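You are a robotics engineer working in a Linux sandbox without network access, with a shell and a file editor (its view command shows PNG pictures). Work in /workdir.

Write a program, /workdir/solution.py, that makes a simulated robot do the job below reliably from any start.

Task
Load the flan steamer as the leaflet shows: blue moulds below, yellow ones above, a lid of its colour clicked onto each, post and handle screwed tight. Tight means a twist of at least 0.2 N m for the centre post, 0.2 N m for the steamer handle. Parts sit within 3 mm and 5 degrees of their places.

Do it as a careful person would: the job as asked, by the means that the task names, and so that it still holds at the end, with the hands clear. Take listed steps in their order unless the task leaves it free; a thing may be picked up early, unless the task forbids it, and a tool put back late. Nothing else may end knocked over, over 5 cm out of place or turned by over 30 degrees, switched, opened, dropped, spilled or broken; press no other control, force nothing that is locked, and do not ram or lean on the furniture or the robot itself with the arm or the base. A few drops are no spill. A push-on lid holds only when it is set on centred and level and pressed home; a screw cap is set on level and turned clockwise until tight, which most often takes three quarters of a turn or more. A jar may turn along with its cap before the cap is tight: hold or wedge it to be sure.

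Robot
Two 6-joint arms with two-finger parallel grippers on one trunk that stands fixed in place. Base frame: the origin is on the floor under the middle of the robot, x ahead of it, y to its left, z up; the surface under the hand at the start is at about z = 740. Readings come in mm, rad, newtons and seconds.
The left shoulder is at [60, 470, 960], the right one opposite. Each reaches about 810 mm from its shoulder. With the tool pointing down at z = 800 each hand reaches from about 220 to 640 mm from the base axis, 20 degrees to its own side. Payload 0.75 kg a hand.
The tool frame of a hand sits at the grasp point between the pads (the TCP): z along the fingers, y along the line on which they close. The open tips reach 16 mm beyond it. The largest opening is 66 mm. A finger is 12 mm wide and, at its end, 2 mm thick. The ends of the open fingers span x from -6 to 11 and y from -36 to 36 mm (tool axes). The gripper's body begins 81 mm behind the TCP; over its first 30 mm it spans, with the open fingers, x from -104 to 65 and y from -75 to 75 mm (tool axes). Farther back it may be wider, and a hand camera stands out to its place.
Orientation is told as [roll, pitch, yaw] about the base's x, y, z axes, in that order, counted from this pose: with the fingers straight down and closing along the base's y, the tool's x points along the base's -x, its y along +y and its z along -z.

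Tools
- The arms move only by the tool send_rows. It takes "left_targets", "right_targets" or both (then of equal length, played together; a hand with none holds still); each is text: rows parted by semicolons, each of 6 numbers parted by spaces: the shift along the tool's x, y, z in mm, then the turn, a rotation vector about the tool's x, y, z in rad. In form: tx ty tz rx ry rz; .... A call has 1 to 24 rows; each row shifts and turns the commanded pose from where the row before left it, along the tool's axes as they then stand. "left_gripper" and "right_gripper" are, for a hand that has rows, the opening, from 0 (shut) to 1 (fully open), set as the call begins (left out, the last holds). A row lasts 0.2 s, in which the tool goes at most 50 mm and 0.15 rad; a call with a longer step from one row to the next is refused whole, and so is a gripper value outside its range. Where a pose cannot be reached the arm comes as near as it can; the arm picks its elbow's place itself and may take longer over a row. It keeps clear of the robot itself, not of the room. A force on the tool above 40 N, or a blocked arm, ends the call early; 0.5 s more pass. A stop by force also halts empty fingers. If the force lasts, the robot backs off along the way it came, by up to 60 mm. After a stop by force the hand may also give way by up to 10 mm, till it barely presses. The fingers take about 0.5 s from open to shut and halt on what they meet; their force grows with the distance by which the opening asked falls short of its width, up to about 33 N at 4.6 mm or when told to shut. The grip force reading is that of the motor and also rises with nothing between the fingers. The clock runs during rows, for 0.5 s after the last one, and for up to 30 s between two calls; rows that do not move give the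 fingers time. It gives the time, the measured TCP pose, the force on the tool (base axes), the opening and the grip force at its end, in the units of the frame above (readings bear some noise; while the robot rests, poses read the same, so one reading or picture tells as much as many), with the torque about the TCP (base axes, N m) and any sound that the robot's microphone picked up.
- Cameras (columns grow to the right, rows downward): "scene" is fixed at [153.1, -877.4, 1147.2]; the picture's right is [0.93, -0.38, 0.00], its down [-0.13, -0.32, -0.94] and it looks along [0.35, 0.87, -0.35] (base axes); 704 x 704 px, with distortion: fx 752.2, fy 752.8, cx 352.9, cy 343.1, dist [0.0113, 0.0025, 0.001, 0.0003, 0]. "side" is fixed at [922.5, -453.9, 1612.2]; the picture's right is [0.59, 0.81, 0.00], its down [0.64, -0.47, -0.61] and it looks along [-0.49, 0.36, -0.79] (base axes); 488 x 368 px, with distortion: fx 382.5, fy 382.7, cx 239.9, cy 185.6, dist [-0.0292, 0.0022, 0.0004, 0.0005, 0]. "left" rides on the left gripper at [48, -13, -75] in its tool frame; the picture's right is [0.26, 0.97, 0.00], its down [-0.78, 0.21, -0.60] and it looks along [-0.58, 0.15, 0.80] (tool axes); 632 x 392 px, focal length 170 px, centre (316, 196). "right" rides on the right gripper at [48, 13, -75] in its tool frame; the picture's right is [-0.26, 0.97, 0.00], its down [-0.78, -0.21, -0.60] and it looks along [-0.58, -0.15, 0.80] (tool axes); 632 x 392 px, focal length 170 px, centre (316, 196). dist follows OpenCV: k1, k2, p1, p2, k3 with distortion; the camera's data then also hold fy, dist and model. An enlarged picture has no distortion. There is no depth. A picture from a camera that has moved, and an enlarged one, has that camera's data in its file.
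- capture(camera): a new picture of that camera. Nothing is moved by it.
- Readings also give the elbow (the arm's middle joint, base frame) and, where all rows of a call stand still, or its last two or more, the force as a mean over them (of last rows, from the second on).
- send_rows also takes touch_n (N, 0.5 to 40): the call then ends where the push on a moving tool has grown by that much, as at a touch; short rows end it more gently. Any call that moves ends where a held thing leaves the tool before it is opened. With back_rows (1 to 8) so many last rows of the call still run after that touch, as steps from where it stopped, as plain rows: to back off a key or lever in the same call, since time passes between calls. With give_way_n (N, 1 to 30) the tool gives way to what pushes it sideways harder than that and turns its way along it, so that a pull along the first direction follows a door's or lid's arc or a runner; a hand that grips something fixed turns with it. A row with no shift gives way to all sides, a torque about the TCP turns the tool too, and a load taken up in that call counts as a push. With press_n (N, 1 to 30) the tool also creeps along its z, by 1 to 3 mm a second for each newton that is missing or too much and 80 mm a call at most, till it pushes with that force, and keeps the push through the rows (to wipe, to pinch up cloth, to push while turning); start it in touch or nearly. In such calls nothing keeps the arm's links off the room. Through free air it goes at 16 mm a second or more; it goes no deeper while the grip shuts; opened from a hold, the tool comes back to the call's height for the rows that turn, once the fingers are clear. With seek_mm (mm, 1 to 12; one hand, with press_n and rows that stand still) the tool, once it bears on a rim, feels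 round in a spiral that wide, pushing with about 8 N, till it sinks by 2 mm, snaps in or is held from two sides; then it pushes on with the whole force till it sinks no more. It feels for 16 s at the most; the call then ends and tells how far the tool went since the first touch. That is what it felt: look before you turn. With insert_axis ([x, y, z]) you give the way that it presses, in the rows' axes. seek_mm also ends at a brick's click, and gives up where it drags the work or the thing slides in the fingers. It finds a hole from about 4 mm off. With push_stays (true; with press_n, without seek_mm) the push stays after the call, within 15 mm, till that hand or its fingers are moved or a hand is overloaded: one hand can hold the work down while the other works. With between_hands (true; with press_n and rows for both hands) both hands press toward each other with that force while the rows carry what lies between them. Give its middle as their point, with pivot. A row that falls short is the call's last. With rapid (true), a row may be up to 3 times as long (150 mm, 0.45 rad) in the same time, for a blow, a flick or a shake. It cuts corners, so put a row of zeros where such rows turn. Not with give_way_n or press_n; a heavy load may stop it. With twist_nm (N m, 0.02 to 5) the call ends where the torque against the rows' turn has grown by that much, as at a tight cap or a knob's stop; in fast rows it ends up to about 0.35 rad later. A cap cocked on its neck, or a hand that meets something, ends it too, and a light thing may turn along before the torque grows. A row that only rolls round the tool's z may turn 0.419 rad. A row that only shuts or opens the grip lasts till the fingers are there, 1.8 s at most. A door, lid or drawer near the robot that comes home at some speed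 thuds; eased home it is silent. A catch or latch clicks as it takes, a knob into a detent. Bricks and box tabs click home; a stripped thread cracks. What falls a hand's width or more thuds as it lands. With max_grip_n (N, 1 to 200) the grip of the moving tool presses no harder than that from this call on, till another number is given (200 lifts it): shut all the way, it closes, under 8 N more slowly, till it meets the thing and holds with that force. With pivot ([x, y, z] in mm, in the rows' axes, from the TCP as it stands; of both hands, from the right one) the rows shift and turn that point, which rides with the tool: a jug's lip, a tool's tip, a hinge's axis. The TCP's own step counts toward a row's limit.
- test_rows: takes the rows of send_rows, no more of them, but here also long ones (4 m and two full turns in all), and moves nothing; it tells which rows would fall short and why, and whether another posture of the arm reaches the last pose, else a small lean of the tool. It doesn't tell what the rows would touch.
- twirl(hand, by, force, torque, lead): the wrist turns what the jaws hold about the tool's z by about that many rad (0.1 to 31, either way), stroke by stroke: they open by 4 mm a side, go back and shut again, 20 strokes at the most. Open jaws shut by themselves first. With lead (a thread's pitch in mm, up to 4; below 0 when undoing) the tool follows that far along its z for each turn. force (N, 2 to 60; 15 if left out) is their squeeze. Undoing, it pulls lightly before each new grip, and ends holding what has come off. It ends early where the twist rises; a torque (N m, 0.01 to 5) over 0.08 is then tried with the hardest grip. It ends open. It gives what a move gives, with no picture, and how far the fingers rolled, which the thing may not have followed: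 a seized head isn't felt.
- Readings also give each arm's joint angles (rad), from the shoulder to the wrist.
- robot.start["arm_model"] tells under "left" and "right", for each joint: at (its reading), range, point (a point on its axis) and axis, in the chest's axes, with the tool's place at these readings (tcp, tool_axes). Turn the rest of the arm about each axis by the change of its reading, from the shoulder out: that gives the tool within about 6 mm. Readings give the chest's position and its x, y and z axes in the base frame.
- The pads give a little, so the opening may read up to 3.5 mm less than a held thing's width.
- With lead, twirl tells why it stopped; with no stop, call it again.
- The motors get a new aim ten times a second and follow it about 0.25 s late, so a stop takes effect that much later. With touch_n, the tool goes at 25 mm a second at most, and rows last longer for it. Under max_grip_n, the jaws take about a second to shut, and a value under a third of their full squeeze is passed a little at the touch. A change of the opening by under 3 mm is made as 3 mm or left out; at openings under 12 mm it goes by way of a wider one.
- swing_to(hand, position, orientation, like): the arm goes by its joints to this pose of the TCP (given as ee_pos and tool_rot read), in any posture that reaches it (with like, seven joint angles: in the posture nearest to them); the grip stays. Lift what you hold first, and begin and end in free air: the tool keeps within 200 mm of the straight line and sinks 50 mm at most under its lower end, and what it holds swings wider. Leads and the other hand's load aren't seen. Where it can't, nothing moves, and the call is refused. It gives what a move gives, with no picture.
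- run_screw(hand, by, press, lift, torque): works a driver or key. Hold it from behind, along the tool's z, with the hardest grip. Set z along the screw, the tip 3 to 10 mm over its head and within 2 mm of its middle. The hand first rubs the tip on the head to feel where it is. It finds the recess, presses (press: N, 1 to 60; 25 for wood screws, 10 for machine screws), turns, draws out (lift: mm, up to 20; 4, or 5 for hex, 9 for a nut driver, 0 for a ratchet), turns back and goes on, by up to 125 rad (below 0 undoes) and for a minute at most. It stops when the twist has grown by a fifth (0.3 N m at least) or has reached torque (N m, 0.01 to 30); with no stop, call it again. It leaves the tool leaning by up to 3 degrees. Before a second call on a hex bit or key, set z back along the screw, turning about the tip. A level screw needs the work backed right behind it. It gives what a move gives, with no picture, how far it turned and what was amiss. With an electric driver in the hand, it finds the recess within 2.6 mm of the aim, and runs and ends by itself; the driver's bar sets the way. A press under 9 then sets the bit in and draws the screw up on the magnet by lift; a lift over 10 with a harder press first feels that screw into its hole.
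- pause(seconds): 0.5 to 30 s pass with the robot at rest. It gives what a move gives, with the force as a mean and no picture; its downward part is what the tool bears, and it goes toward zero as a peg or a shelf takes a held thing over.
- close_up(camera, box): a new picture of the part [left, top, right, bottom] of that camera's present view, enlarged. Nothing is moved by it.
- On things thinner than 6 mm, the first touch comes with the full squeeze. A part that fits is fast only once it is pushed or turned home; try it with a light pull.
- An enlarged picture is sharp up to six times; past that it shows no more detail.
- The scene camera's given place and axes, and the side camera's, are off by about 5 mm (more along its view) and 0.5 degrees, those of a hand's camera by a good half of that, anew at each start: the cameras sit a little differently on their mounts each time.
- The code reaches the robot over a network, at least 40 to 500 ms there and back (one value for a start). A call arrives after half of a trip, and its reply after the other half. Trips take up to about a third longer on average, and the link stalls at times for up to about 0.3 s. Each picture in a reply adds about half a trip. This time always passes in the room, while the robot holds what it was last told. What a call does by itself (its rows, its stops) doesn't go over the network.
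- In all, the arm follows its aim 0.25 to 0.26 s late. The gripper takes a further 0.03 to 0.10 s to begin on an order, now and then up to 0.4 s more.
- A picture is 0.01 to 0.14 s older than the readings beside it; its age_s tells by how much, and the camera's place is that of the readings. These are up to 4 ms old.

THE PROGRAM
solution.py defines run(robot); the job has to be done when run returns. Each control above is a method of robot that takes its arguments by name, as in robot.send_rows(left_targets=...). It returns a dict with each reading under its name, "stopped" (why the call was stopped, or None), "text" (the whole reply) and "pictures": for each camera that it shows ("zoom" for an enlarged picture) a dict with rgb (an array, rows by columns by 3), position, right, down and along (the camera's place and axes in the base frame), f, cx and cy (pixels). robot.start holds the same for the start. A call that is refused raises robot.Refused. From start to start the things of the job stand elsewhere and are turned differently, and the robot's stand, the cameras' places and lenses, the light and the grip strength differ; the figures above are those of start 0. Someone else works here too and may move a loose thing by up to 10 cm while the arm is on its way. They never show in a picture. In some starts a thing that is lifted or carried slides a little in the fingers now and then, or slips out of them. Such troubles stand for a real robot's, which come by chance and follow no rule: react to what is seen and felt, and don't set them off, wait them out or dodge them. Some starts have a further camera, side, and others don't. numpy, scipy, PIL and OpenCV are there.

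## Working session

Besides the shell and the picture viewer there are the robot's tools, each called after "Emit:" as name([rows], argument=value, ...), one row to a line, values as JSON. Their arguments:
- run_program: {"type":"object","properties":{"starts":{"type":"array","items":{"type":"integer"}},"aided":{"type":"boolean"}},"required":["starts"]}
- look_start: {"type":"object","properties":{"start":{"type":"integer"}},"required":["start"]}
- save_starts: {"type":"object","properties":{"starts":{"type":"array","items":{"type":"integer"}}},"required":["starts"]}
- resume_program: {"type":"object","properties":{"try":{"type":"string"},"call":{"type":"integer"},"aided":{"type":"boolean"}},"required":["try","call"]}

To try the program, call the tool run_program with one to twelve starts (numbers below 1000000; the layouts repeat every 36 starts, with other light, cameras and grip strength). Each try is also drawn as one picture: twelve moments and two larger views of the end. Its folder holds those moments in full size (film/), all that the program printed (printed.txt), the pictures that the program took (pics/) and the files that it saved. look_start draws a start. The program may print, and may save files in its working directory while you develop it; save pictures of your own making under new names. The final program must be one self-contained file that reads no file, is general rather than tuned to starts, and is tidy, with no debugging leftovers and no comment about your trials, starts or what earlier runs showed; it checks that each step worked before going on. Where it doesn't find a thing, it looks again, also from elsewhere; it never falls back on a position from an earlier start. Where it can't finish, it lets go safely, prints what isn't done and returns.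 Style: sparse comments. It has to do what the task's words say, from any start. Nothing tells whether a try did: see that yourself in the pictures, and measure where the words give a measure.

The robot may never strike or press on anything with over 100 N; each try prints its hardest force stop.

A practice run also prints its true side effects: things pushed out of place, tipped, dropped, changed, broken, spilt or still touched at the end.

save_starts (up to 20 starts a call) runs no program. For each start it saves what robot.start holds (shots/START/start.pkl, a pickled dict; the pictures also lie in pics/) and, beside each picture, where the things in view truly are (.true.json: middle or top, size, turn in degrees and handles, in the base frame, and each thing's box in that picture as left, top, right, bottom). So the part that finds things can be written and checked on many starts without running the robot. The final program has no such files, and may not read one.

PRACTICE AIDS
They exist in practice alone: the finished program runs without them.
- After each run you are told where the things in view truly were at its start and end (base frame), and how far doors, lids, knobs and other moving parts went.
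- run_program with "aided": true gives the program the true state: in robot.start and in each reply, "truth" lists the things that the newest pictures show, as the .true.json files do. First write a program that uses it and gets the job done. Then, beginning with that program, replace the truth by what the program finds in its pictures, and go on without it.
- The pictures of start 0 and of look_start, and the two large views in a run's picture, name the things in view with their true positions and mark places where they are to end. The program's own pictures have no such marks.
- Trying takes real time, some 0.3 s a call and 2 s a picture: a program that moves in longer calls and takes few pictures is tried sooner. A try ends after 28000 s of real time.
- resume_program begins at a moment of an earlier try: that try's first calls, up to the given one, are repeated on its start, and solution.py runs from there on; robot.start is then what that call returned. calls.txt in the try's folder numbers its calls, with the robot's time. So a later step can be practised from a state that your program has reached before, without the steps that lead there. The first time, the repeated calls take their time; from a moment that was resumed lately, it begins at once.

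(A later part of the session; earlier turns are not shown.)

```bash
cd /workdir/dev; cat p3_task.py
```

```text
# ---------------------------------------------------------------- the things on the table

class Kind:
    """A sort of part: where it is pinched, its width there, the opening for it, and how deep its seat takes it."""

    def __init__(self, name, shape, count, pinch=0.0, pad=TIP, width=0.0, gape=0.0, engage=0.0):
        self.name, self.shape, self.count = name, shape, count
        self.pinch, self.pad, self.width, self.gape, self.engage = pinch, np.array(pad), width, gape, engage


PAN_KIND, STAND_KIND = Kind("pan", PAN, 1), Kind("stand", STAND, 0)
RACK_KIND = Kind("rack", RACK, 2, 14, (2.5, 0, 8), 21, 38, STUD)
MOULD_KINDS = {c: Kind(c + " mould", MOULDS[c], 3, 40, (2.5, 0, 4), 55, 66, 6.5) for c in MOULDS}
LID_KINDS = {c: Kind(c + " lid", LIDS[c], 3, 21.5, (2.5, 0, 8.5), 15, 38, 4.7) for c in LIDS}
POST_KIND = Kind("post", POST, 1, 60, (0, 0, 6), 28, 48, 7)
HANDLE_KIND = Kind("handle", HANDLE, 1, 63, (0, 0, 6), 34, 54, 7)
SCREWS = (POST_KIND, HANDLE_KIND)
STAND_TOP, PEG_SPACING, THREAD, LID_REST, LID_HOME = TABLE + 14, 81.0, 4.0, 40.3, 39.0
ARM_SPAN, PLAY = 755.0, 1.8

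# What gives each kind away in a wide picture: a hue, as a ring or disc at some height.
SIGNS = [("grey", (0, 80), 4, [RACK_KIND]),
         ("yellow", (0, 30), 22, [MOULD_KINDS["yellow"], LID_KINDS["yellow"]]),
         ("blue", (0, 30), 20, [MOULD_KINDS["blue"], LID_KINDS["blue"]]),
         ("dark", (0, 18), 78, [HANDLE_KIND]), ("grey", (0, 16), 50, [POST_KIND])]
KINDS = list(dict.fromkeys(kind for *_, kinds in SIGNS for kind in kinds))


class Thing:
    """`floor`: the height at which it is known to stand level; `base`: the part that bears it, at the point `home`."""

    def __init__(self, kind, pose, floor=None):
        self.kind, self.shape, self.pose, self.floor = kind, kind.shape, pose, floor
        self.base, self.home, self.held, self.tight = None, None, None, False
        self.aligned_with, self.trims = 0, 0

    @property
    def at(self):
        return self.pose[:3, 3]

    def level(self):
        return self.pose if self.floor is None else upright([*self.at[:2], self.floor], yaw_of(self.pose))

    def cloud(self, margin=0.0, pose=None):
        points = self.shape.outline
        spread = np.sign(points - [0, 0, self.shape.height / 2]) * UP + points * [1, 1, 0] / np.hypot(
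            points[:, :1], points[:, 1:2])
        return apply(self.pose if pose is None else pose, points + margin * spread)

    def pillars(self):
        """Upright columns (x, y, radius, top) that enclose the thing."""
        lean = lean_of(self.pose)
        if lean > 6 * DEG:
            points = self.cloud()
            return np.c_[points[:, :2], np.full(len(points), 7), points[:, 2]]
        circles = self.shape.circles[self.shape.circles[:, 2] > 3.95]
        centres = apply(self.pose, circles[:, [0, 1, 3]])
        columns = np.c_[centres[:, :2], np.maximum(circles[:, 2], 8), centres[:, 2] + circles[:, 2] * np.sin(lean)]
        if self.kind is PAN_KIND:
            columns = np.r_[columns, [[*apply(self.pose, (x, y, 0))[:2], 20, TABLE + 24]
                                      for x in (-15, 15) for y in (-98, 98)]]
        return columns


def pillars(things, floor=TABLE):
    return np.concatenate([[[0, 0, 1e4, floor]], *(t.pillars() for t in things)])


def headroom(points, columns, margin):
    """How far the points could sink before they meet a column that is within the margin of them."""
    aside = np.hypot(points[:, :1] - columns[:, 0], points[:, 1:2] - columns[:, 1]) - columns[:, 2]
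    return np.where(aside < margin, points[:, 2:] - columns[:, 3], np.inf).min()


def swung(A, B, turn, part):
    """The hand's axes on the way from A to B, turning about the vertical by `turn` in all."""
    return rot(UP * turn * part) @ blend(A, frame(R=rot(-UP * turn)) @ B, part)[:3, :3]


def at_depths(view, pose, rises):
    """The pose shifted along the line of sight, by these heights."""
    ray = view.pose[:3, 3] - pose[:3, 3]
    return [frame(ray / ray[2] * rise) @ pose for rise in rises]


class Bench:
    """What is known of the things on the table, and the looking and travelling between them."""

    def __init__(self, robot):
        self.robot = robot
        self.left, self.right = self.arms = Arm(robot, "left"), Arm(robot, "right")
        self.things, self.lost, self.parked, self.lookouts = [], {}, [], {}

    def all(self, kind):
        return [t for t in self.things if t.kind is kind]

    def loose(self, kind):
        return [t for t in self.all(kind) if t.base is None]

    def missing(self, kind):
        return len(self.all(kind)) < kind.count

    @property
    def pan(self):
        return self.all(PAN_KIND)[0]

    def nearest_arm(self, point):
        return min(self.arms, key=lambda arm: apart(arm.shoulder, point))

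    def family(self, root):
        return [root] + [member for t in self.things if t.base is root for member in self.family(t)]

    def around(self, point, *but, within=330):
        return [t for t in self.things if t not in but and apart(t.at, point) < within]

    def forget(self, thing):
        self.things.remove(thing)
        fall = max(headroom(thing.cloud(), pillars(self.things), -6), 0)
        self.lost[thing.kind] = apply(thing.pose, thing.shape.height / 2 * UP) - fall * UP

    # ---- travelling

    def travel(self, arm, goal, width=None, **options):
        """Takes the hand to the goal, over all that stands or might have been put in between."""
        for other in self.arms:
            if other is not arm and other not in self.parked:
                self.park(other)
        self.parked = [other for other in self.parked if other is not arm]
        self.cross(arm, goal, width, **options)

    def park(self, arm):
        self.cross(arm, frame((300, 540 * arm.side, TABLE + 270), tool_axes(0.3 * arm.side, 0)), FULL_WIDTH)
        self.parked.append(arm)

    def cross(self, arm, goal, width, **options):
        start, load = arm.hand, arm.load
        cloud = hand_cloud(max(arm.width, width or 0))
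        cloud = np.r_[cloud, load.cloud(0, load.held)] if load else cloud
        columns = pillars([t for t in self.things if t is not load], TABLE + MOULD_HEIGHT - 2)
        for course in self.courses(arm, goal):
            poses = [raised(pose, -pose[2, 3]) for pose in course]
            need = np.array([12 - headroom(np.r_[apply(pose, cloud), arm.forearm(pose)], columns, 18 if load else 28)
                             for pose in poses])
            if not load:
                need = np.maximum(need + 10, min(TABLE + 90, max(start[2, 3], goal[2, 3])))
            need = np.array([need[max(k - 2, 0):k + 3].max() for k in range(0, len(poses), 3)])
            need[[0, -1]] = np.maximum(need[[0, -1]], [start[2, 3], goal[2, 3]])
            need = np.minimum(np.maximum.accumulate(need), np.maximum.accumulate(need[::-1])[::-1])
            way = np.cumsum([0] + [apart(a[:3, 3], b[:3, 3]) for a, b in zip(poses[::3], poses[3::3])])
            need = (need - np.abs(way[:, None] - way)).max(1)
            for least in (0, TABLE + 130, TABLE + 220):
                heights = np.maximum(need, least)
                stops = [raised(pose, height) for pose, height in zip(poses[::3], heights)]
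                stops = stops[int(heights[0] < start[2, 3] + 2):len(stops) - int(heights[-1] < goal[2, 3] + 2)] + [goal]
                if arm.path(stops, 48):
                    return arm.move(*stops, pace=48, width=width, **options)
        raise Trouble(f"the {arm.name} hand has no way to {goal[:3, 3].round()}")

    @staticmethod
    def courses(arm, goal):
        """Ways to the goal as seen from above, with three poses to a row: straight, then by the joints."""
        start, end = arm.hand, arm.posture(goal)
        corners = [start[:2, 3], goal[:2, 3]]
        if apart(*corners) > 130:  # keep in front of the leaflet
            corners[1:1] = [(600, y) for x, y in corners if x > 610]
        corners = np.array(corners)
        marks = np.r_[0, np.cumsum(np.linalg.norm(np.diff(corners, axis=0), axis=1) + 1e-6)]
        pace, short = (32 if arm.load else 44), wrap(azimuth_of(goal) - azimuth_of(start))
        pitch = np.linalg.norm(rotvec(swung(start, goal, short, 0).T @ rot(-UP * short) @ goal[:3, :3]))
        for turn in (short, short - np.sign(short) * 2 * np.pi, None)[:2 + (end is not None)]:
            angle = np.abs(end - arm.q).max() if turn is None else np.hypot(turn, pitch)
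            parts = np.linspace(0, 1, 3 * int(max(marks[-1] / pace, angle / 0.135) + 1) + 1)
            yield [frame([*(np.interp(part * marks[-1], marks, c) for c in corners.T), 0],
                         arm.fk(arm.q + part * (end - arm.q) + arm.offsets)[:3, :3] if turn is None
                         else swung(start, goal, turn, part)) for part in parts]

    def look_from(self, arm, point, height, swing=0.0):
        """Brings the point on the table into the free part of the hand camera's view; tells if that was possible."""
        for tilt in np.array([12, 25, 0, 38, 50]) * DEG:
            R = tool_axes(arm.bearing(point) + swing, tilt)
            ray = R @ [-0.17, 0, 1]
            goal = frame([*point[:2], TABLE] + ray * height / ray[2] - R @ arm.mount[:3, 3], R)
            if arm.reaches(goal):
                self.travel(arm, goal, FULL_WIDTH)
                return True
        return False

    # ---- looking

    def fit(self, view, thing, guess, **options):
        others = [(t.shape, t.pose) for t in self.around(guess[:3, 3], thing, within=190)]
        return Fit(view, guess, alone(thing.shape), others, **options)

    def sight(self, arm, thing, search, learn=True):
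        """Looks where exactly a loose thing stands; one that has gone is forgotten."""
        level, screw = thing.floor is not None, thing.kind in SCREWS
        spread = (6, 5, 0.1, 0.1) if not level else (6, 2, 0.005, 0.05) if screw else (6, 4, 0.015, 0.05)
        view = arm.view(thing.cloud(search + 4, thing.level()))
        fit = best_of((self.fit(view, thing, guess, spread=spread, search=span,
                                search_yaw=0.1 * (thing.kind is RACK_KIND and span > 10))
                       for guess in at_depths(view, thing.level(), (0,) if screw else (0, 6, -6, 12))
                       for span in sorted({search, min(search, 9) if screw else search})), 0.6 if screw else 0.8)
        show("sight " + thing.kind.name, fit)  #D
        faint = thing.kind is POST_KIND and apart(fit.pose[:3, 3], thing.at) < 15
        if not fit.good(0.35 if faint else 0.5 if screw else 0.6) or fit.share < 0.85 and fit.mismatch() > 0.4:
            self.forget(thing)
            raise Trouble(f"the {thing.kind.name} is not where it was")
        thing.pose = arm.calibrate(fit, thing.floor) @ fit.pose if learn and level and not screw else fit.pose

    def fit_group(self, view, root, guess, spread, search=0.0, search_yaw=0.0):
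        """Fits a part of the steamer with all that it bears."""
        members = self.family(root)
        others = [(t.shape, t.pose) for t in self.around(root.at, *members, within=260)]
        return Fit(view, guess, [(t.shape, inv(root.pose) @ t.pose) for t in members], others, spread, search, search_yaw)

    def fit_family(self, view, root, search):
        """A loose rack may have tipped on its hub."""
        rack = root.kind is RACK_KIND
        fit = lambda guess: self.fit_group(view, root, guess, (5, 4, 0.03, 0.04 if rack else 0.001), search, 0.07 * rack)
        best = best_of(map(fit, [root.pose] * (search < 5) + at_depths(view, root.level(), (0, -5, 5))), 0.78)
        if rack and best.share < 0.6:
            tipped = [nudged(root.level(), np.r_[0, 0, 0, polar(4 * DEG, a * DEG)]) for a in range(0, 360, 60)]
            best = best_of(chain([best], map(fit, tipped)), 0.78)
        show("family " + root.kind.name, best)  #D
        return best

    def sight_family(self, arm, view, root, search, learn=False):
        fit, before = self.fit_family(view, root, search), root.pose
        if fit.good(0.4, 40):
            self.carry_along(root, fit.pose)
            if root.kind is RACK_KIND and sum(self.settle(view, t) for t in self.things if t.base is root) > 0.4:
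                fit = self.fit_group(view, root, root.pose, (3, 3, 0.02, 0.03), 1)
                show("settled", fit)  #D
        if fit.good(0.5, 40):
            return self.carry_along(root, arm.calibrate(fit, root.floor) @ fit.pose if learn else fit.pose)
        self.carry_along(root, before)
        if search > 5:
            self.lookouts.pop(arm, None)
            raise Trouble("the steamer is not where it was")

    def settle(self, view, thing):
        """Follows a mould or a screw within its play on the rack; tells how far it had moved."""
        fit, rack = self.fit_group(view, thing, thing.pose, (0.8, 0.4, 0.005, 0.001), 2.5), thing.base
        if not fit.good(0.45, 40):
            return 0
        play = (apply(inv(rack.pose), fit.pose[:3, 3]) - thing.home) * [1, 1, 0]
        shift = apply(rack.pose, thing.home + play / max(np.linalg.norm(play) / PLAY, 1)) - thing.at
        log("   settle", thing.kind.name, play, shift, fit.share, fit.count)  #D
        for member in self.family(thing):
            member.pose = frame(shift) @ member.pose
        return np.linalg.norm(shift)

    def carry_along(self, root, pose):
        members, change, shift = self.family(root), pose @ inv(root.pose), frame(pose[:3, 3] - root.at)
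        for t in self.family(self.pan):
            t.pose = (change if t in members else shift) @ t.pose

    def sight_load(self, arm, view):
        """Looks how the load sits in the fingers."""
        thing = arm.load
        thing.pose = arm.hand @ thing.held
        fit = self.fit(view, thing, thing.pose, spread=(1.5, 1.2, 0.012, 0.03), search=2)
        if not fit.good(0.75):
            slid = best_of((self.fit(view, thing, raised(thing.pose, -drop), spread=(3, 3, 0.08, 0.08), search=5,
                                     search_yaw=0.5 * (thing.kind is RACK_KIND)) for drop in (0, 4, 8)), 0.85)
            fit = slid if slid.share > fit.share + 0.12 else fit
        show("held " + thing.kind.name, fit)  #D
        log("   slid", difference(inv(arm.hand) @ fit.pose, thing.held) * [1, 1, 1, 57, 57, 57], "w", arm.width)  #D
        if fit.good(0.5):
            thing.pose, thing.held = fit.pose, inv(arm.hand) @ fit.pose

    # ---- searching

    def survey(self):
        for arm in self.arms:
            arm.find_mount(self.robot.start["pictures"][arm.name])
            arm.sync()
        self.sweep([(550, 130, 320), (400, 250, 330), (370, 500, 320), (600, 520, 320), (450, -90, 340),
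                    (370, -270, 320), (580, -330, 320)], KINDS)

    def sweep(self, spots, kinds, tipped=False):
        """Looks at these spots (x, y, height, swing) and then all over the table, until the kinds are complete."""
        grid = [(x, y, 300, swing) for swing in (0, 0.7) for y in (570, 340, 100, -120, -340) for x in (350, 640)]
        for k, (x, y, *manner) in enumerate(spots + grid):
            if not any(self.missing(kind) for kind in kinds):
                return
            arm = self.nearest_arm((x, y))
            self.tune(arm)
            if self.look_from(arm, (x, y), *manner):
                self.scan(arm, kinds, tipped, thorough=tipped or k >= len(spots))

    def search(self, kind):
        x, y = self.lost.get(kind, (450, 0))[:2]
        spots = [(x, y, 260, 0), (x, y, 260, 0.9), (x, y, 260, -0.9), (x, y, 400, 0)]
        self.sweep(spots, [kind, HANDLE_KIND] if kind is POST_KIND else [kind], True)

    def scan(self, arm, wanted, tipped, thorough):
        """Takes a closer look at all that might be one of the missing things."""
        wide = arm.view()
        for hue, radii, height, kinds in SIGNS:
            tried, misses = [], 0
            while misses < 2 + thorough and any(k in wanted and self.missing(k) for k in kinds):
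                if kinds == [POST_KIND] and (self.post_by_stand(arm) or not thorough):
                    break
                wide.pose = arm.hand @ arm.mount
                known = [t.cloud(7) for t in self.things if hue not in LIDS or t.kind in kinds]
                seeds = [seed for seed in wide.blobs(hue, radii, TABLE + height, known)
                         if apart(seed, self.nearest_arm(seed).shoulder) < ARM_SPAN + 45 * (kinds[0] in SCREWS)
                         and apart(seed, wide.pose[:3, 3]) < 330 + 150 * thorough]
                for spot in [self.lost[k] for k in kinds if k in self.lost and self.missing(k)]:
                    seeds = sorted(seeds + [spot] * int(wide.sees(spot[None])[0]), key=lambda s: apart(s, spot) > 130)
                seeds = [seed for seed in seeds if all(apart(seed, other) > 25 for other in tried)]
                if not seeds:
                    break
                tried.append(seeds[0])
                misses += not self.examine(arm, seeds[0], kinds, tipped)

    def review(self, arm):
        """Looks whether a mould or a lid has come to lie near the hand since the table was last seen."""
        wide, point, count = arm.view(), arm.hand[:3, 3], len(self.things)
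        for hue, radii, height, kinds in SIGNS[1:3]:
            for seed in wide.blobs(hue, radii, TABLE + height, [t.cloud(15) for t in self.things])[:3]:
                if apart(seed, point) < 170 and apart(seed, self.nearest_arm(seed).shoulder) < ARM_SPAN:
                    self.examine(arm, seed, kinds, False)
        if len(self.things) > count:
            raise Trouble(f"a {self.things[-1].kind.name} has been moved")

    def tune(self, arm):
        """Finds the pan, which tells how the hand really stands and ties the two arms' measures together."""
        middle = (450, 80) if self.missing(PAN_KIND) else self.pan.at
        for swing, height in ((0, 330), (0.5, 300), (-0.5, 400), (0, 440)):
            if arm in self.lookouts:
                return
            if self.look_from(arm, middle, height, swing):
                for seed in arm.view().blobs("red", (86, 100), TABLE + 20, [])[:2]:
                    if self.find_pan(arm, seed):
                        break
        if arm not in self.lookouts:
            raise Trouble("the pan can't be found")

    def find_pan(self, arm, seed):
        view, at = arm.view(seed + block((-135, -135, 0), (135, 135, 0), 90)), seed
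        others = [] if self.missing(PAN_KIND) else [(t.shape, t.pose) for t in self.family(self.pan)[1:]]
        for lean in (0.08, 0.03):
            shift = frame((at - self.pan.at) * [1, 1, 0]) if others else None
            fit = max((Fit(view, guess, alone(PAN), [(shape, shift @ pose) for shape, pose in others],
                           (15, 250 * lean, lean, 0.001), 400 * lean)
                       for guess in at_depths(view, upright([*at[:2], TABLE]), np.arange(-2, 3) * 100 * lean)),
                      key=lambda f: f.share)
            show("pan", fit)  #D
            if not fit.good(0.55, 80 if others else 200):
                return False
            at = (arm.calibrate(fit, TABLE) @ fit.pose)[:3, 3]
            view.pose = arm.hand @ arm.mount
        if self.missing(PAN_KIND):
            self.things.append(Thing(PAN_KIND, upright(at), TABLE))
            self.pan.pose = upright(at, self.heading(view))
        elif apart(at, self.pan.at) < 25 and not others:
            log("shift", self.pan.at - at)  #D
            arm.shift((self.pan.at - at) * [1, 1, 0])
        else:
            self.carry_along(self.pan, upright(at, yaw_of(self.pan.pose)))
            self.carry_along(self.pan, upright(at, self.heading(view)))
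        self.lookouts[arm] = arm.hand
        return True

    def heading(self, view):
        """The direction square to the pan's ears."""
        points = np.array([self.pan.at + polar(r, a * DEG, 22) for r in (104, 107, 110) for a in range(360)])
        outside = np.isinf(view.cast(view.project(points), [(t.shape, t.pose) for t in self.family(self.pan)])[0])
        red = (view.sample(view.tinted("red") - 0.5, points) * outside).reshape(6, 180).mean(0)
        score = sum(np.roll(red, k) * np.cos(k * np.pi / 30) for k in range(-24, 25))
        before, peak, after = np.roll(score, 1 - score.argmax())[:3]
        return wrap((score.argmax() - 90 + (after - before) / (4 * peak - 2 * before - 2 * after + 1e-9)) * DEG, np.pi)

    def examine(self, arm, seed, kinds, tipped):
        reach = max(max(k.shape.radius, k.shape.height / 2) for k in kinds) + 38
        view = arm.view(seed + block((-reach, -reach, -15), (reach, reach, 25), 300))
        found = [self.recognise(view, Thing(kind, np.eye(4)), seed, tipped) for kind in kinds]
        score, fit, thing = max(found, key=lambda item: item[0])
        show("found %s %.2f" % (thing.kind.name, score), fit)  #D
        if score < (0.48 if thing.kind in SCREWS else 0.58):
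            return False
        learn = thing.floor is not None and thing.kind not in SCREWS
        thing.pose = arm.calibrate(fit, thing.floor) @ fit.pose if learn else fit.pose
        self.things = [t for t in self.things if t not in self.loose(thing.kind) or apart(t.at, thing.at) > 35] + [thing]
        return True

    def recognise(self, view, thing, seed, tipped):
        """How well the thing explains what is seen toward the seed: standing, else in any pose of rest."""
        kind, eye = thing.kind, view.pose[:3, 3]
        ray = (seed - eye) / (seed[2] - eye[2])
        rate = lambda fit: (fit.share - fit.mismatch() / 2) * min(1, fit.count / 70)
        turn = 60 * DEG * (kind is RACK_KIND)
        standing = []
        for floor in (STAND_TOP, TABLE)[kind not in SCREWS:1 + (tipped or kind not in SCREWS)]:
            middle = seed + ray * (floor + 0.75 * thing.shape.height - seed[2]) * (kind in SCREWS)
            fit = self.fit(view, thing, upright([*middle[:2], floor]), search=32, search_yaw=turn,
                           spread=(8, 3, 0.01, 0.1) if kind in SCREWS else (8, 5, 0.025, 0.1))
            standing.append((rate(fit), fit, floor))
        score, fit, thing.floor = max(standing, key=lambda item: item[0])
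        if not tipped or score > 0.72 - 0.15 * (kind in SCREWS) and lean_of(fit.pose) < 2 * DEG and abs(fit.pose[2, 3] - thing.floor) < 4:
            return score, fit, thing
        columns, centre = pillars(self.around(seed, within=260)), thing.shape.height / 2 * UP
        heights, fits = np.arange(TABLE, TABLE + 210, 4.0), []
        for lean in np.array((0, 12, 24) if turn else (0, 20, 40, 62, 86, 115, 145, 180)) * DEG:
            for direction in np.linspace(0, 2 * np.pi, max(int(18 * np.sin(lean)), 1), endpoint=False):
                R = rot(polar(lean, direction)) @ rot(UP * yaw_of(fit.pose))
                poses = [frame(seed + ray * (z - seed[2]) - R @ centre, R) for z in heights]
                free = np.array([headroom(thing.cloud(0, pose), columns, -6) > -2 for pose in poses])
                fits += [self.fit(view, thing, poses[k + 1], spread=(8, 8, 0.2, 0.2), search=15)
                         for k in np.flatnonzero(free[1:] & ~free[:-1])[:3]]
        fits = [self.fit(view, thing, f.pose, spread=(8, 8, 0.2, 0.2), search=6, search_yaw=turn)
                for f in sorted(fits, key=rate)[-6:]]
        for other in fits:
            propped = headroom(thing.cloud(0, other.pose), columns[1:], 10) < 15
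            at_rest = np.abs(lean_of(other.pose) / DEG - [0, 83, 146, 180]).min() < 9
            if (propped or at_rest) and rate(other) - other.mismatch() / 2 > score + 0.05 * (thing.floor is not None):
                score, fit, thing.floor = rate(other) - other.mismatch() / 2, other, None
        return score, fit, thing

    def post_by_stand(self, arm):
        """The post stands on the other peg of the wooden stand that bears the handle."""
        for handle in self.loose(HANDLE_KIND):
            if handle.floor != STAND_TOP or POST_KIND in self.lost and self.all(STAND_KIND):
                continue
            view = arm.view(handle.at + block((-120, -120, 0), (120, 120, 70), 300))
            angles, board = np.arange(0, 360, 2) * DEG, block((10, -20, 0), (100, 20, 0), 5)
            pine = view.tinted("pine") - 0.3
            scores = [view.sample(pine, apply(upright(handle.level()[:3, 3], a), board)).mean() for a in angles]
            stand = upright(handle.level()[:3, 3] * [1, 1, 0] + TABLE * UP, angles[np.argmax(scores)])
            post = Thing(POST_KIND, upright(apply(stand, (PEG_SPACING, 0, STAND_TOP - TABLE))), STAND_TOP)
            fit = self.fit(view, post, post.pose, spread=(5, 2, 0.005, 0.1), search=12)
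            show("post by stand %.2f" % max(scores), fit)  #D
            if max(scores) > 0.1:
                post.pose = fit.pose if fit.good(0.45) else post.pose
                self.things = [t for t in self.things if t.kind is not STAND_KIND] + [post, Thing(STAND_KIND, stand)]
                return True
        return False
```

```bash
cd /workdir/dev; cat p4_job.py
```

```text
# ---------------------------------------------------------------- the job

TILTS = np.array([15, 10, 20, 5, 25, 0, 30, 35, 40, 45, 50, 55, -15, -25, -35, -45]) * DEG
TURNS = np.arange(72) * 5 * DEG
COSTS = (1.15, 2.0, 4.0, 12.0)
NUDGES = [np.zeros(3), *(polar(r, a) for r, n in ((1.8, 6), (3.6, 10)) for a in np.arange(n) * 2 * np.pi / n)]
STOREYS = (("blue", POST_KIND), ("yellow", HANDLE_KIND))
FULL_KIND = Kind("full steamer", Shape((AXIS, (86, 0, "steel", 86, 158, "steel", 63, 174, "steel", 0, 174))), 0)
TIGHT = 0.36  # N m as read, with the wrist's own friction
HANDLE_DRAG = 3 * DEG  # the upper rack turns along a little as the handle gets tight


def grasp_of(kind, tilt, turn=0.0):
    """The hand's pose in the frame of the thing that it pinches."""
    R = tool_axes(turn, tilt)
    return frame(kind.pinch * UP - R @ kind.pad, R)


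def about(point, angle):
    return upright(point, angle) @ frame(-point)


class Seat:
    """A place for a thing: on a part of the steamer or, with no base, on the table."""

    def __init__(self, kind, base, at):
        self.kind, self.base, self.at = kind, base, np.array(at, float)

    def pose(self, turn=0.0):
        pose = (self.base.pose if self.base else np.eye(4)) @ upright(self.at, turn)
        on_stud = self.kind in (RACK_KIND, *SCREWS)
        return upright(pose[:3, 3], yaw_of(pose)) if on_stud else pose

    def root(self):
        """The rack or pan by which the seat is found."""
        thing = self.base
        while thing.kind not in (RACK_KIND, PAN_KIND):
            thing = thing.base
        return thing

    def surroundings(self, margin):
        root, spot = self.root(), self.pose()[:3, 3]
        points = apply(root.pose, block((-84, -84, 0), (84, 84, 0), 14))
        return points[(np.hypot(*(points - spot).T[:2]) < 72 + margin) & (np.hypot(*(points - root.at).T[:2]) < 85 + margin)]

    def takes(self, pose, across=2.6, up=2.6, lean=5 * DEG):
        off = inv(self.pose()) @ pose
        return apart(off[:3, 3], (0, 0)) < across and abs(off[2, 3]) < up and lean_of(off) < lean


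class Job(Bench):
    handle_ready = False

    # ---- planning

    def fits(self, arm, hand, thing, pose, base, margin):
        """Whether the open hand can come down to this pose, where it holds the thing, and rise again."""
        if arm.stretch(hand) > REACH + 11:
            return False
        kind, there = thing.kind, Thing(thing.kind, pose)
        others = self.around(hand[:3, 3], thing, within=420)
        fingers = apply(hand, hand_cloud(kind.gape)[len(HAND_BODY):])
        body = np.r_[apply(hand, HAND_BODY), arm.forearm(hand)]
        in_room = (body @ [1, 0, -0.4] + 0.4 * TABLE < max(pose[0, 3] + 20, 650)).all()  # the leaflet leans back
        return (in_room and body[:, 1].max() < max(pose[1, 3] + 90, 700)
                and headroom(body, pillars([*others, there]), margin) > margin / 2
                and headroom(fingers, pillars(t for t in others if t is not base), margin / 3) > 0.5
                and arm.reaches(hand) and arm.reaches(raised(hand, thing.shape.height - kind.pinch + 48), 7))

    def posture(self, arm, thing, pose, grasp, base=None):
        """The cost and the angle of the easiest turn of the grasp about the thing's axis."""
        hands = np.array([pose @ upright((0, 0, 0), turn) @ grasp for turn in TURNS])
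        easy = tool_axes(arm.bearing(pose[:3, 3]), 15 * DEG)
        costs = np.arccos(np.clip(((hands[:, :3, :3] * easy).sum((1, 2)) - 1) / 2, -1, 1)) + 3 * np.abs(hands[:, 2, 1])
        order = [k for k in np.argsort(costs) if abs(hands[k, 2, 1]) < 0.22 and hands[k, 2, 2] < -0.5]
        for margin, extra in ((14, 0), (6, 1.0)):
            for k in order:
                if self.fits(arm, hands[k], thing, pose, base, margin):
                    return costs[k] + extra + max(arm.stretch(hands[k]) - 550, 0) / 150, TURNS[k]
        return np.inf, None

    def plan(self, thing, seats, most):
        """The best (arm, grasp, seat) that takes the thing straight to one of the seats below this cost, or None."""
        best = most, None
        for arm in self.arms:
            for tilt in TILTS:
                if abs(tilt - TILTS[0]) >= best[0]:
                    continue
                cost, turn = self.posture(arm, thing, thing.level(), grasp_of(thing.kind, tilt))
                for seat in seats if cost < best[0] else ():
                    total = cost + self.posture(arm, thing, seat.pose(), grasp_of(thing.kind, tilt), seat.base)[0]
                    if total < best[0]:
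                        best = total, (arm, grasp_of(thing.kind, tilt, turn), seat)
        return best[1]

    def handy(self, thing, pose):
        """Whether the arm that serves the pan can take the thing in this pose with ease, even past the full steamer."""
        self.things.append(Thing(FULL_KIND, self.pan.pose))
        arm = self.nearest_arm(self.pan.at)
        easy = all(any(self.posture(arm, thing, frame(polar(extra, arm.bearing(pose[:3, 3]))) @ pose,
                                    grasp_of(thing.kind, tilt * DEG))[0] < 0.8 for tilt in (15, 25, 35))
                   for extra in (20, 0))
        self.things.pop()
        return easy

    def spare_seats(self, thing):
        """Free and handy places on the table, the best first."""
        columns = pillars(t for t in self.things if t is not thing)[1:]
        spots = block((300, -200, TABLE), (600, 620, TABLE), 12)
        room = (np.linalg.norm(spots[:, None, :2] - columns[:, :2], axis=2) - columns[:, 2]).min(1) - thing.shape.radius
        costs, tried = np.linalg.norm(spots[:, :2] - thing.at[:2], axis=1) + 15 * np.maximum(55 - room, 0), []
        for k in np.argsort(costs):
            if room[k] > 14 and all(apart(spots[k], spot) > 35 for spot in tried):
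                tried.append(spots[k])
                if self.handy(thing, upright(spots[k])):
                    yield Seat(thing.kind, None, spots[k])

    # ---- moving a thing

    def take_hold(self, arm, thing, grasp, look):
        kind = thing.kind
        clear = thing.cloud()[:, 2].max() - apply(thing.pose @ grasp, TIP)[2] + 8
        self.travel(arm, raised(thing.level() @ grasp, clear + 30), kind.gape)
        look(30)
        if thing.base is None:
            self.review(arm)
        for _ in range(3):
            arm.move(raised(thing.pose @ grasp, clear), pace=20)
            look(6)
            if apart(apply(arm.hand, TIP), apply(thing.pose @ grasp, TIP)) < 2.5:
                break
        arm.move(thing.pose @ grasp, pace=20)

    def close(self, arm, thing):
        arm.grip(0, 2)
        log("gripped", thing.kind.name, arm.width, arm.reply[arm.name + "_gripper_force"])  #D
        if abs(arm.width - thing.kind.width) > 5.5:
            if thing.base is None:
                self.forget(thing)
            raise Trouble(f"the fingers missed the {thing.kind.name}")

    def pick(self, arm, thing, grasp, learn=True):
        self.take_hold(arm, thing, grasp, lambda search: self.sight(arm, thing, search, learn))
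        self.close(arm, thing)
        held = inv(arm.hand) @ thing.pose
        thing.held = frame((0, -apply(held, thing.kind.pinch * UP)[1], 0)) @ held
        arm.load, thing.floor = thing, None
        arm.move(raised(arm.hand, 25), pace=15)
        self.sight_load(arm, arm.view(thing.cloud(8, arm.hand @ thing.held)))

    def bring(self, arm, seat):
        """Takes the load to just above the seat; gives the function that tells the hand's pose for a height."""
        thing = arm.load
        turn = self.posture(arm, thing, seat.pose(), inv(thing.held), seat.base)[1]
        if turn is None:
            raise Trouble(f"the {thing.kind.name} can't be set down as it is held")
        goal = lambda height: raised(seat.pose(turn), height) @ inv(thing.held)
        self.travel(arm, goal(18 + thing.kind.engage if seat.base else 55), focus=thing.held[:3, 3])
        return goal

    def look_at_seat(self, arm, seat, search):
        thing, root = arm.load, seat.root()
        view = arm.view(np.r_[seat.surroundings(search), thing.cloud(5, arm.hand @ thing.held)])
        self.sight_load(arm, view)
        if thing.kind is not RACK_KIND:
            self.sight_family(arm, view, root, search)
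        elif search > 10:  # a rack hides its seat, so only a clear change counts
            fit = self.fit_family(view, root, search)
            if fit.good(0.6, 60) and apart(fit.pose[:3, 3], root.at) > 6:
                self.carry_along(root, fit.pose)
        log("   off", difference(thing.pose, seat.pose())[:5] * [1, 1, 1, 57, 57])  #D

    def insert(self, arm, seat):
        thing, engage = arm.load, arm.load.kind.engage
        goal = self.bring(arm, seat)
        self.look_at_seat(arm, seat, 30)
        for _ in range(4):
            arm.move(goal(engage + 4), pace=12, focus=thing.held[:3, 3])
            self.look_at_seat(arm, seat, 3)
            if seat.takes(thing.pose, 0.9, engage + 8, 2 * DEG):
                break
        for k, nudge in enumerate(NUDGES if thing.kind is RACK_KIND else NUDGES[:7]):
            if k:
                arm.move(raised(arm.hand, 3), frame(nudge) @ goal(engage + 3), pace=8, focus=thing.held[:3, 3])
            arm.move(frame(nudge) @ goal(max(engage - 8, -2)), pace=6, focus=thing.held[:3, 3], free=False)
            height = (arm.hand @ thing.held)[2, 3] - seat.pose()[2, 3]
            log("   down", k, height, arm.reply[arm.name + "_wrist_force"])  #D
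            if height < engage - 2.8:
                if engage > 8:
                    arm.move(frame(nudge) @ goal(-2), pace=8, focus=thing.held[:3, 3], free=False)
                self.look_at_seat(arm, seat, 3)
                if seat.takes(thing.pose, 4, 3, 6 * DEG):
                    return
        raise Trouble(f"the {thing.kind.name} doesn't go into its place")

    def let_go(self, arm, thing):
        arm.load = None
        arm.grip(thing.kind.gape, 2)
        arm.move(raised(arm.hand, thing.shape.height - thing.kind.pinch + 40), pace=15)

    def set_aside(self, arm, seats):
        thing = arm.load
        for seat in seats:
            if self.posture(arm, thing, seat.pose(), inv(thing.held))[1] is not None:
                goal = self.bring(arm, seat)
                self.sight_load(arm, arm.view(thing.cloud(8, arm.hand @ thing.held)))
                self.review(arm)
                self.touch_down(arm, goal)
                thing.pose, thing.floor = arm.hand @ thing.held, TABLE
                return self.let_go(arm, thing)
        self.touch_down(arm, lambda height, hand=arm.hand: raised(hand, height - headroom(
            thing.cloud(0, hand @ thing.held), pillars(t for t in self.things if t is not thing), 0)))
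        thing.pose = arm.hand @ thing.held
        self.forget(thing)
        self.let_go(arm, thing)

    @staticmethod
    def touch_down(arm, goal):
        """Lowers the load in steps until the hand stays behind."""
        for height in (7, 1, -4, -9, -14):
            arm.move(goal(height), pace=12, focus=arm.load.held[:3, 3], free=height > 5)
            log("   touch", height, arm.hand[2, 3] - goal(0)[2, 3], arm.reply[arm.name + "_wrist_force"])  #D
            if height < 5 and arm.hand[2, 3] - goal(height)[2, 3] > 2.8:
                break

    def relay(self, thing, most):
        """Stands a thing where it can be taken better; tells whether there was a way to, below this cost."""
        for seat in self.spare_seats(thing):
            plan = self.plan(thing, [seat], most)
            if plan:
                arm, grasp, _ = plan
                log("RELAY", thing.kind.name, thing.at, arm.name, seat.at)  #D
                self.tune(arm)
                self.pick(arm, thing, grasp)
                self.set_aside(arm, chain([seat], self.spare_seats(thing)))
                return True
        return False

    def bring_forward(self, handle):
        """The handle's stand may lie where the full steamer bars the way to it."""
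        if not self.handy(handle, handle.level()):
            any(self.relay(handle, most) for most in COSTS)
        self.handle_ready = True

    # ---- the steps

    def mount(self, seats):
        """Puts one more loose thing into one of the seats."""
        kind = seats[0].kind
        for thing in self.loose(kind):
            for seat in seats:
                if seat.takes(thing.pose, 3.5, 3.5) and kind not in LID_KINDS.values():
                    return self.adopt(thing, seat)
        shoulder = self.nearest_arm(self.pan.at).shoulder
        thing = max(self.loose(kind), key=lambda t: apart(t.at, shoulder) + 1e4 * (t.floor is None))
        for most in COSTS:
            plan = lean_of(thing.level()) < 30 * DEG and self.plan(thing, seats, most)
            if plan:
                break
            if (thing.floor is None or not self.handy(thing, thing.level())) and self.relay(thing, most):
                return
        else:
            self.forget(thing)
            raise Trouble(f"the {kind.name} can't be taken where it lies")
        arm, grasp, seat = plan
        log("MOUNT", kind.name, thing.at, arm.name, "tilt", np.arcsin(-grasp[2, 0]) / DEG, seat.at)  #D
        self.tune(arm)
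        if kind is RACK_KIND:
            self.look_at_stud(arm, thing, grasp, seat)
        self.pick(arm, thing, grasp, learn=kind is not RACK_KIND)
        arm.snapped = False
        self.insert(arm, seat)
        if kind in LID_KINDS.values():
            self.click_on(arm, seat)
            return self.let_go(arm, thing)
        thing.pose = arm.hand @ thing.held
        self.let_go(arm, thing)
        self.check(arm, thing, seat)

    def look_at_stud(self, arm, rack, grasp, seat):
        """Looks with the empty hand from where it will hold the rack, which then hides the stud."""
        turn, root = self.posture(arm, rack, seat.pose(), grasp, seat.base)[1], seat.root()
        for height, search in ((STUD + 50, 30), (STUD + 10, 4)):
            self.travel(arm, raised(seat.pose(turn) @ grasp, height), FULL_WIDTH)
            self.sight_family(arm, arm.view(root.cloud(search + 5)), root, search, learn=True)

    def click_on(self, arm, seat):
        """Presses the held lid until it clicks."""
        lid = arm.load
        for attempt in range(3):
            if attempt:
                self.insert(arm, seat)
            before, arm.load = arm.hand, None
            try:
                for force in (8, 15, 21, 26, 30, 33):
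                    if not arm.snapped:
                        arm.push(-force * UP, lid.kind.pad)
                        log("   press", force, arm.hand[:3, 3] - before[:3, 3], arm.reply[arm.name + "_wrist_force"], arm.snapped)  #D
            except Stopped:
                arm.sync()
                arm.move(before, pace=8, free=False)
            arm.push(-2 * UP, lid.kind.pad)
            if arm.snapped:
                return self.adopt(lid, seat)
            arm.load = lid
            arm.move(raised(before, 10), pace=10)
        raise Trouble(f"the {lid.kind.name} didn't click")

    def check(self, arm, thing, seat):
        """Looks whether the thing that was let go sits in its seat."""
        view, rack = arm.view(np.r_[seat.surroundings(12), thing.cloud(5)]), thing.kind is RACK_KIND
        if not rack:
            self.sight_family(arm, view, seat.root(), 4)
        guess = seat.pose(yaw_of(thing.pose) - yaw_of(seat.pose()))
        spread = (2, 1.5, 0.008, 0.03) if thing.kind in SCREWS else (3, 3, 0.03, 0.03)
        fit = self.fit(view, thing, guess, spread=spread, search=4, search_yaw=0.35 * rack)
        show("check " + thing.kind.name, fit)  #D
        log("   placed", difference(fit.pose, guess) * [1, 1, 1, 57, 57, 57])  #D
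        if not (fit.good(0.4 if thing.kind in SCREWS else 0.55) and seat.takes(fit.pose, 4 + 2 * rack, 4, 6 * DEG)):
            self.forget(thing)
            raise Trouble(f"the {thing.kind.name} doesn't sit in its place")
        thing.pose = fit.pose
        self.adopt(thing, seat)

    @staticmethod
    def adopt(thing, seat):
        """Counts the thing as a part of the steamer; a mould has some play in its ring."""
        pose = seat.pose(yaw_of(thing.pose) - yaw_of(seat.pose()))
        play = (thing.at - pose[:3, 3]) * [1, 1, 0] * (thing.kind in MOULD_KINDS.values())
        sunk = (LID_REST - LID_HOME) * UP * (thing.kind in LID_KINDS.values())
        thing.pose = frame(play / max(np.linalg.norm(play) / PLAY, 1) - sunk) @ pose
        thing.base, thing.home, thing.floor = seat.base, seat.at, None
        if thing.kind is RACK_KIND:
            thing.floor = TABLE + BOSS + (HUB + POST_HEAD) * (seat.base.kind is POST_KIND)

    def stroke(self, thing, least):
        """An arm and a tilt with which the thing can be turned about its axis, and half the angle of a stroke."""
        pose = upright(thing.at)
        for half in [h for h in (2.75, 1.4, 1.0, 0.7, 0.5, 0.3) if h >= least or h == 0.3]:
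            for tilt in np.array([0] if half > 2 else [5, 10, 15, 20, 25, 30, 35]) * DEG:
                for arm in sorted(self.arms, key=lambda arm: apart(arm.shoulder, thing.at)):
                    hands = [pose @ grasp_of(thing.kind, tilt, arm.bearing(thing.at) + part * half)
                             for part in (1, -1, 0.5, -0.5, 0)]
                    if all(self.fits(arm, hand, thing, pose, thing.base, 6) for hand in hands):
                        return arm, tilt, half
        raise Trouble(f"no hand can turn the {thing.kind.name}")

    def swing(self, arm, axis, angle, width=None, **options):
        """Turns the hand about an upright axis, anticlockwise."""
        n = int(abs(angle) / 0.135) + 1
        poses = [about(axis, angle * (k + 1) / n) @ arm.hand for k in range(n)]
        arm.move(*poses, width=width, free=width is not None, **options)

    def align(self, rack):
        """Turns the rack on its stud, by its hub or by a lid's knob, to stand to the pan's ears as the leaflet shows."""
        arm = self.nearest_arm(rack.at)
        self.tune(arm)
        self.travel(arm, self.lookouts[arm], FULL_WIDTH)
        view = arm.view(np.r_[rack.cloud(20), self.pan.cloud(22)])
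        self.sight_family(arm, view, rack, 20)
        lead = HANDLE_DRAG * (rack.base is not self.pan)
        angle, members = wrap(self.heading(view) + lead - yaw_of(rack.pose), 120 * DEG), self.family(rack)
        log("ALIGN", angle / DEG, rack.trims)  #D
        if abs(angle) < (2 + 0.8 * rack.trims) * DEG or rack.trims > 4:
            if abs(angle) > 5 * DEG:
                print(f"A rack stands turned by {abs(angle) / DEG:.0f} degrees from the leaflet's picture.")
            rack.aligned_with, rack.trims = len(members), 0
            return
        rack.trims += 1
        knobs = [t for t in members if t.kind in LID_KINDS.values()]
        if knobs:
            thing = min(knobs, key=lambda t: apart(t.at, arm.shoulder))
            tilt, (_, turn) = min(((tilt, self.posture(arm, thing, thing.pose, grasp_of(thing.kind, tilt), thing.base))
                                   for tilt in TILTS[:8]), key=lambda option: option[1][0])
            if turn is None:
                raise Trouble("no hand can turn the rack")
            angle = np.clip(angle, -0.3, 0.3)
        else:
            thing, (arm, tilt, half) = rack, self.stroke(rack, 0.5)
            angle = np.clip(angle, -2 * half, 2 * half)
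            turn = arm.bearing(rack.at) - angle / 2 - yaw_of(rack.pose)
        look = lambda search: self.sight_family(arm, arm.view(rack.cloud(search + 5)), rack, search)
        self.take_hold(arm, thing, grasp_of(thing.kind, tilt, turn), look)
        goal = yaw_of(rack.pose) + angle
        self.close(arm, thing)
        for _ in range(4):
            self.swing(arm, rack.at, angle)
            self.carry_along(rack, about(rack.at, angle * (abs(angle) > 0.07)) @ rack.pose)
            look(4)
            angle = wrap(goal - yaw_of(rack.pose))
            log("   left to turn", angle / DEG)  #D
            if abs(angle) < 0.9 * DEG:
                break
        self.let_go(arm, thing)

    def tighten(self, screw):
        """Runs the post or the handle down its thread stroke by stroke, then twists it tight in small steps."""
        rack, kind = screw.base, screw.kind
        arm, tilt, half = self.stroke(screw, 0)
        log("TIGHTEN", arm.name, tilt / DEG, half)  #D
        self.tune(arm)

        def look(search):
            self.sight_family(arm, arm.view(np.r_[rack.cloud(search), screw.cloud(5)]), rack, search)
            screw.pose = upright(screw.at, yaw_of(screw.pose))

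        def turn_to(spin, width=None, **options):
            """Spin counts anticlockwise from the arm's own bearing."""
            if tilt == 0:
                return arm.roll(arm.side * arm.q[5] - spin, width, **options)
            now = wrap(azimuth_of(arm.hand) - arm.bearing(screw.at))
            poses = [upright(screw.at) @ grasp_of(kind, tilt, arm.bearing(screw.at) + s)
                     for s in np.linspace(now, spin, int(abs(spin - now) / 0.135) + 2)[1:]]
            arm.move(*poses, width=width, free=width is not None, **options)

        self.take_hold(arm, screw, grasp_of(kind, tilt, arm.bearing(screw.at) - yaw_of(screw.pose)), look)
        gape, turned = kind.width + 13, 0.0
        while turned < 45:
            turn_to(half, gape)
            self.close(arm, screw)
            turn_to(-half, twist_nm=0.15)
            stopped, turned = arm.reply["stopped"], turned + 2 * half
            log("   stroke", turned, arm.q[5], arm.reply[arm.name + "_ft_torque"], arm.hand[:3, 3] - screw.at, stopped)  #D
            arm.grip(gape)
            if stopped:
                arm.sync()
                turn_to(min(half, 0.5), gape)
                self.close(arm, screw)
                twists = []
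                while len(twists) < 10 and not screw.tight:
                    if tilt == 0:
                        arm.roll(0.045)
                    else:
                        self.swing(arm, screw.at, -0.045)
                    twists.append(arm.reply[arm.name + "_ft_torque"][2])
                    screw.tight = len(twists) > 1 and min(twists[-2:]) >= TIGHT
                log("   twists", twists)  #D
                arm.grip(gape)
                if screw.tight:
                    break
        screw.home = HUB * UP
        screw.pose = upright(apply(rack.pose, screw.home), yaw_of(screw.pose))
        self.let_go(arm, screw)
        if not screw.tight:
            raise Trouble(f"the {kind.name} doesn't get tight")

    def sitter(self, seat):
        return next((t for t in self.all(seat.kind) if t.base is seat.base
                     and apart(t.at, seat.pose()[:3, 3]) < 20), None)

    def to_do(self):
        """The first step of the leaflet that is not done: its words, and the call that takes it."""
        base, height = self.pan, BOSS
        for colour, screw_kind in STOREYS:
            seats = [Seat(RACK_KIND, base, height * UP)]
            rack = self.sitter(seats[0])
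            if rack:
                seats = [Seat(MOULD_KINDS[colour], rack, ring) for ring in RINGS]
                if all(map(self.sitter, seats)):
                    seats = [Seat(LID_KINDS[colour], self.sitter(seat), LID_REST * UP) for seat in seats]
                if all(map(self.sitter, seats)):
                    seats = [Seat(screw_kind, rack, (HUB + THREAD) * UP)]
                if rack.aligned_with < len(self.family(rack)) in (1, 7):
                    return "turning the rack", self.align, rack
            free = [seat for seat in seats if not self.sitter(seat)]
            if free:
                return f"setting a {free[0].kind.name} in its place", self.mount, free
            base, height = self.sitter(seats[0]), POST_HEAD
            if not base.tight:
                return f"tightening the {screw_kind.name}", self.tighten, base
            if not self.handle_ready and self.loose(HANDLE_KIND):
                return "bringing the handle within reach", self.bring_forward, self.loose(HANDLE_KIND)[0]
        return None

    def recover(self):
        """Frees the hands after a step that went wrong; a load is stood on the table."""
        for arm in self.arms:
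            if arm in self.parked:
                continue
            thing = arm.load
            if thing and arm.width < 0.6 * thing.kind.width:
                thing.pose, arm.load = arm.hand @ thing.held, None
                self.forget(thing)
            if not arm.load and arm.width > 6:
                arm.grip(arm.width + 14, 2)
            if arm.path([raised(arm.hand, 45)], 15):
                arm.sync()
                if arm.hand[2, 3] < TABLE + 200:
                    arm.move(raised(arm.hand, 45), pace=15)
            else:
                arm.untwist()
            if arm.load:
                self.sight_load(arm, arm.view(thing.cloud(12, arm.hand @ thing.held)))
                self.set_aside(arm, self.spare_seats(thing))

    def work(self):
        """Gives None when all is done, else the step at which it gave up."""
        words, setbacks, upset, sought = "finding the parts", 0, False, []
        while setbacks < 25:
            try:
                if upset:
                    self.recover()
                    upset = False
                if self.missing(PAN_KIND):
                    self.survey()
                for kind in KINDS:
                    if self.missing(kind) and kind not in sought:
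                        self.search(kind)
                    sought = [k for k in {*sought, kind} if self.missing(k)]
                mark(self, words)  #D
                if not self.to_do():
                    return None
                words, step, subject = self.to_do()
                if step == self.mount and not self.loose(subject[0].kind):
                    return f"{words} (none was found)"
                step(subject)
            except (Trouble, self.robot.Refused) as trouble:
                print(f"While {words}: {trouble}.")
                log("TROUBLE", trouble)  #D
                setbacks, upset = setbacks + 1, True
        return words

    def withdraw(self):
        """Takes both hands clear; a load that is left is set down first."""
        for attempt in range(3):
            try:
                if attempt or any(arm.load for arm in self.arms):
                    self.recover()
                for arm in self.arms:
                    if arm not in self.parked:
                        self.park(arm)
                return
            except (Trouble, self.robot.Refused) as trouble:
                print(f"While withdrawing: {trouble}.")


def run(robot):
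    job = Job(robot)
    undone = job.work()
    job.withdraw()
    print(f"Not done: {undone}, and all that follows." if undone else "The steamer is loaded.")
```

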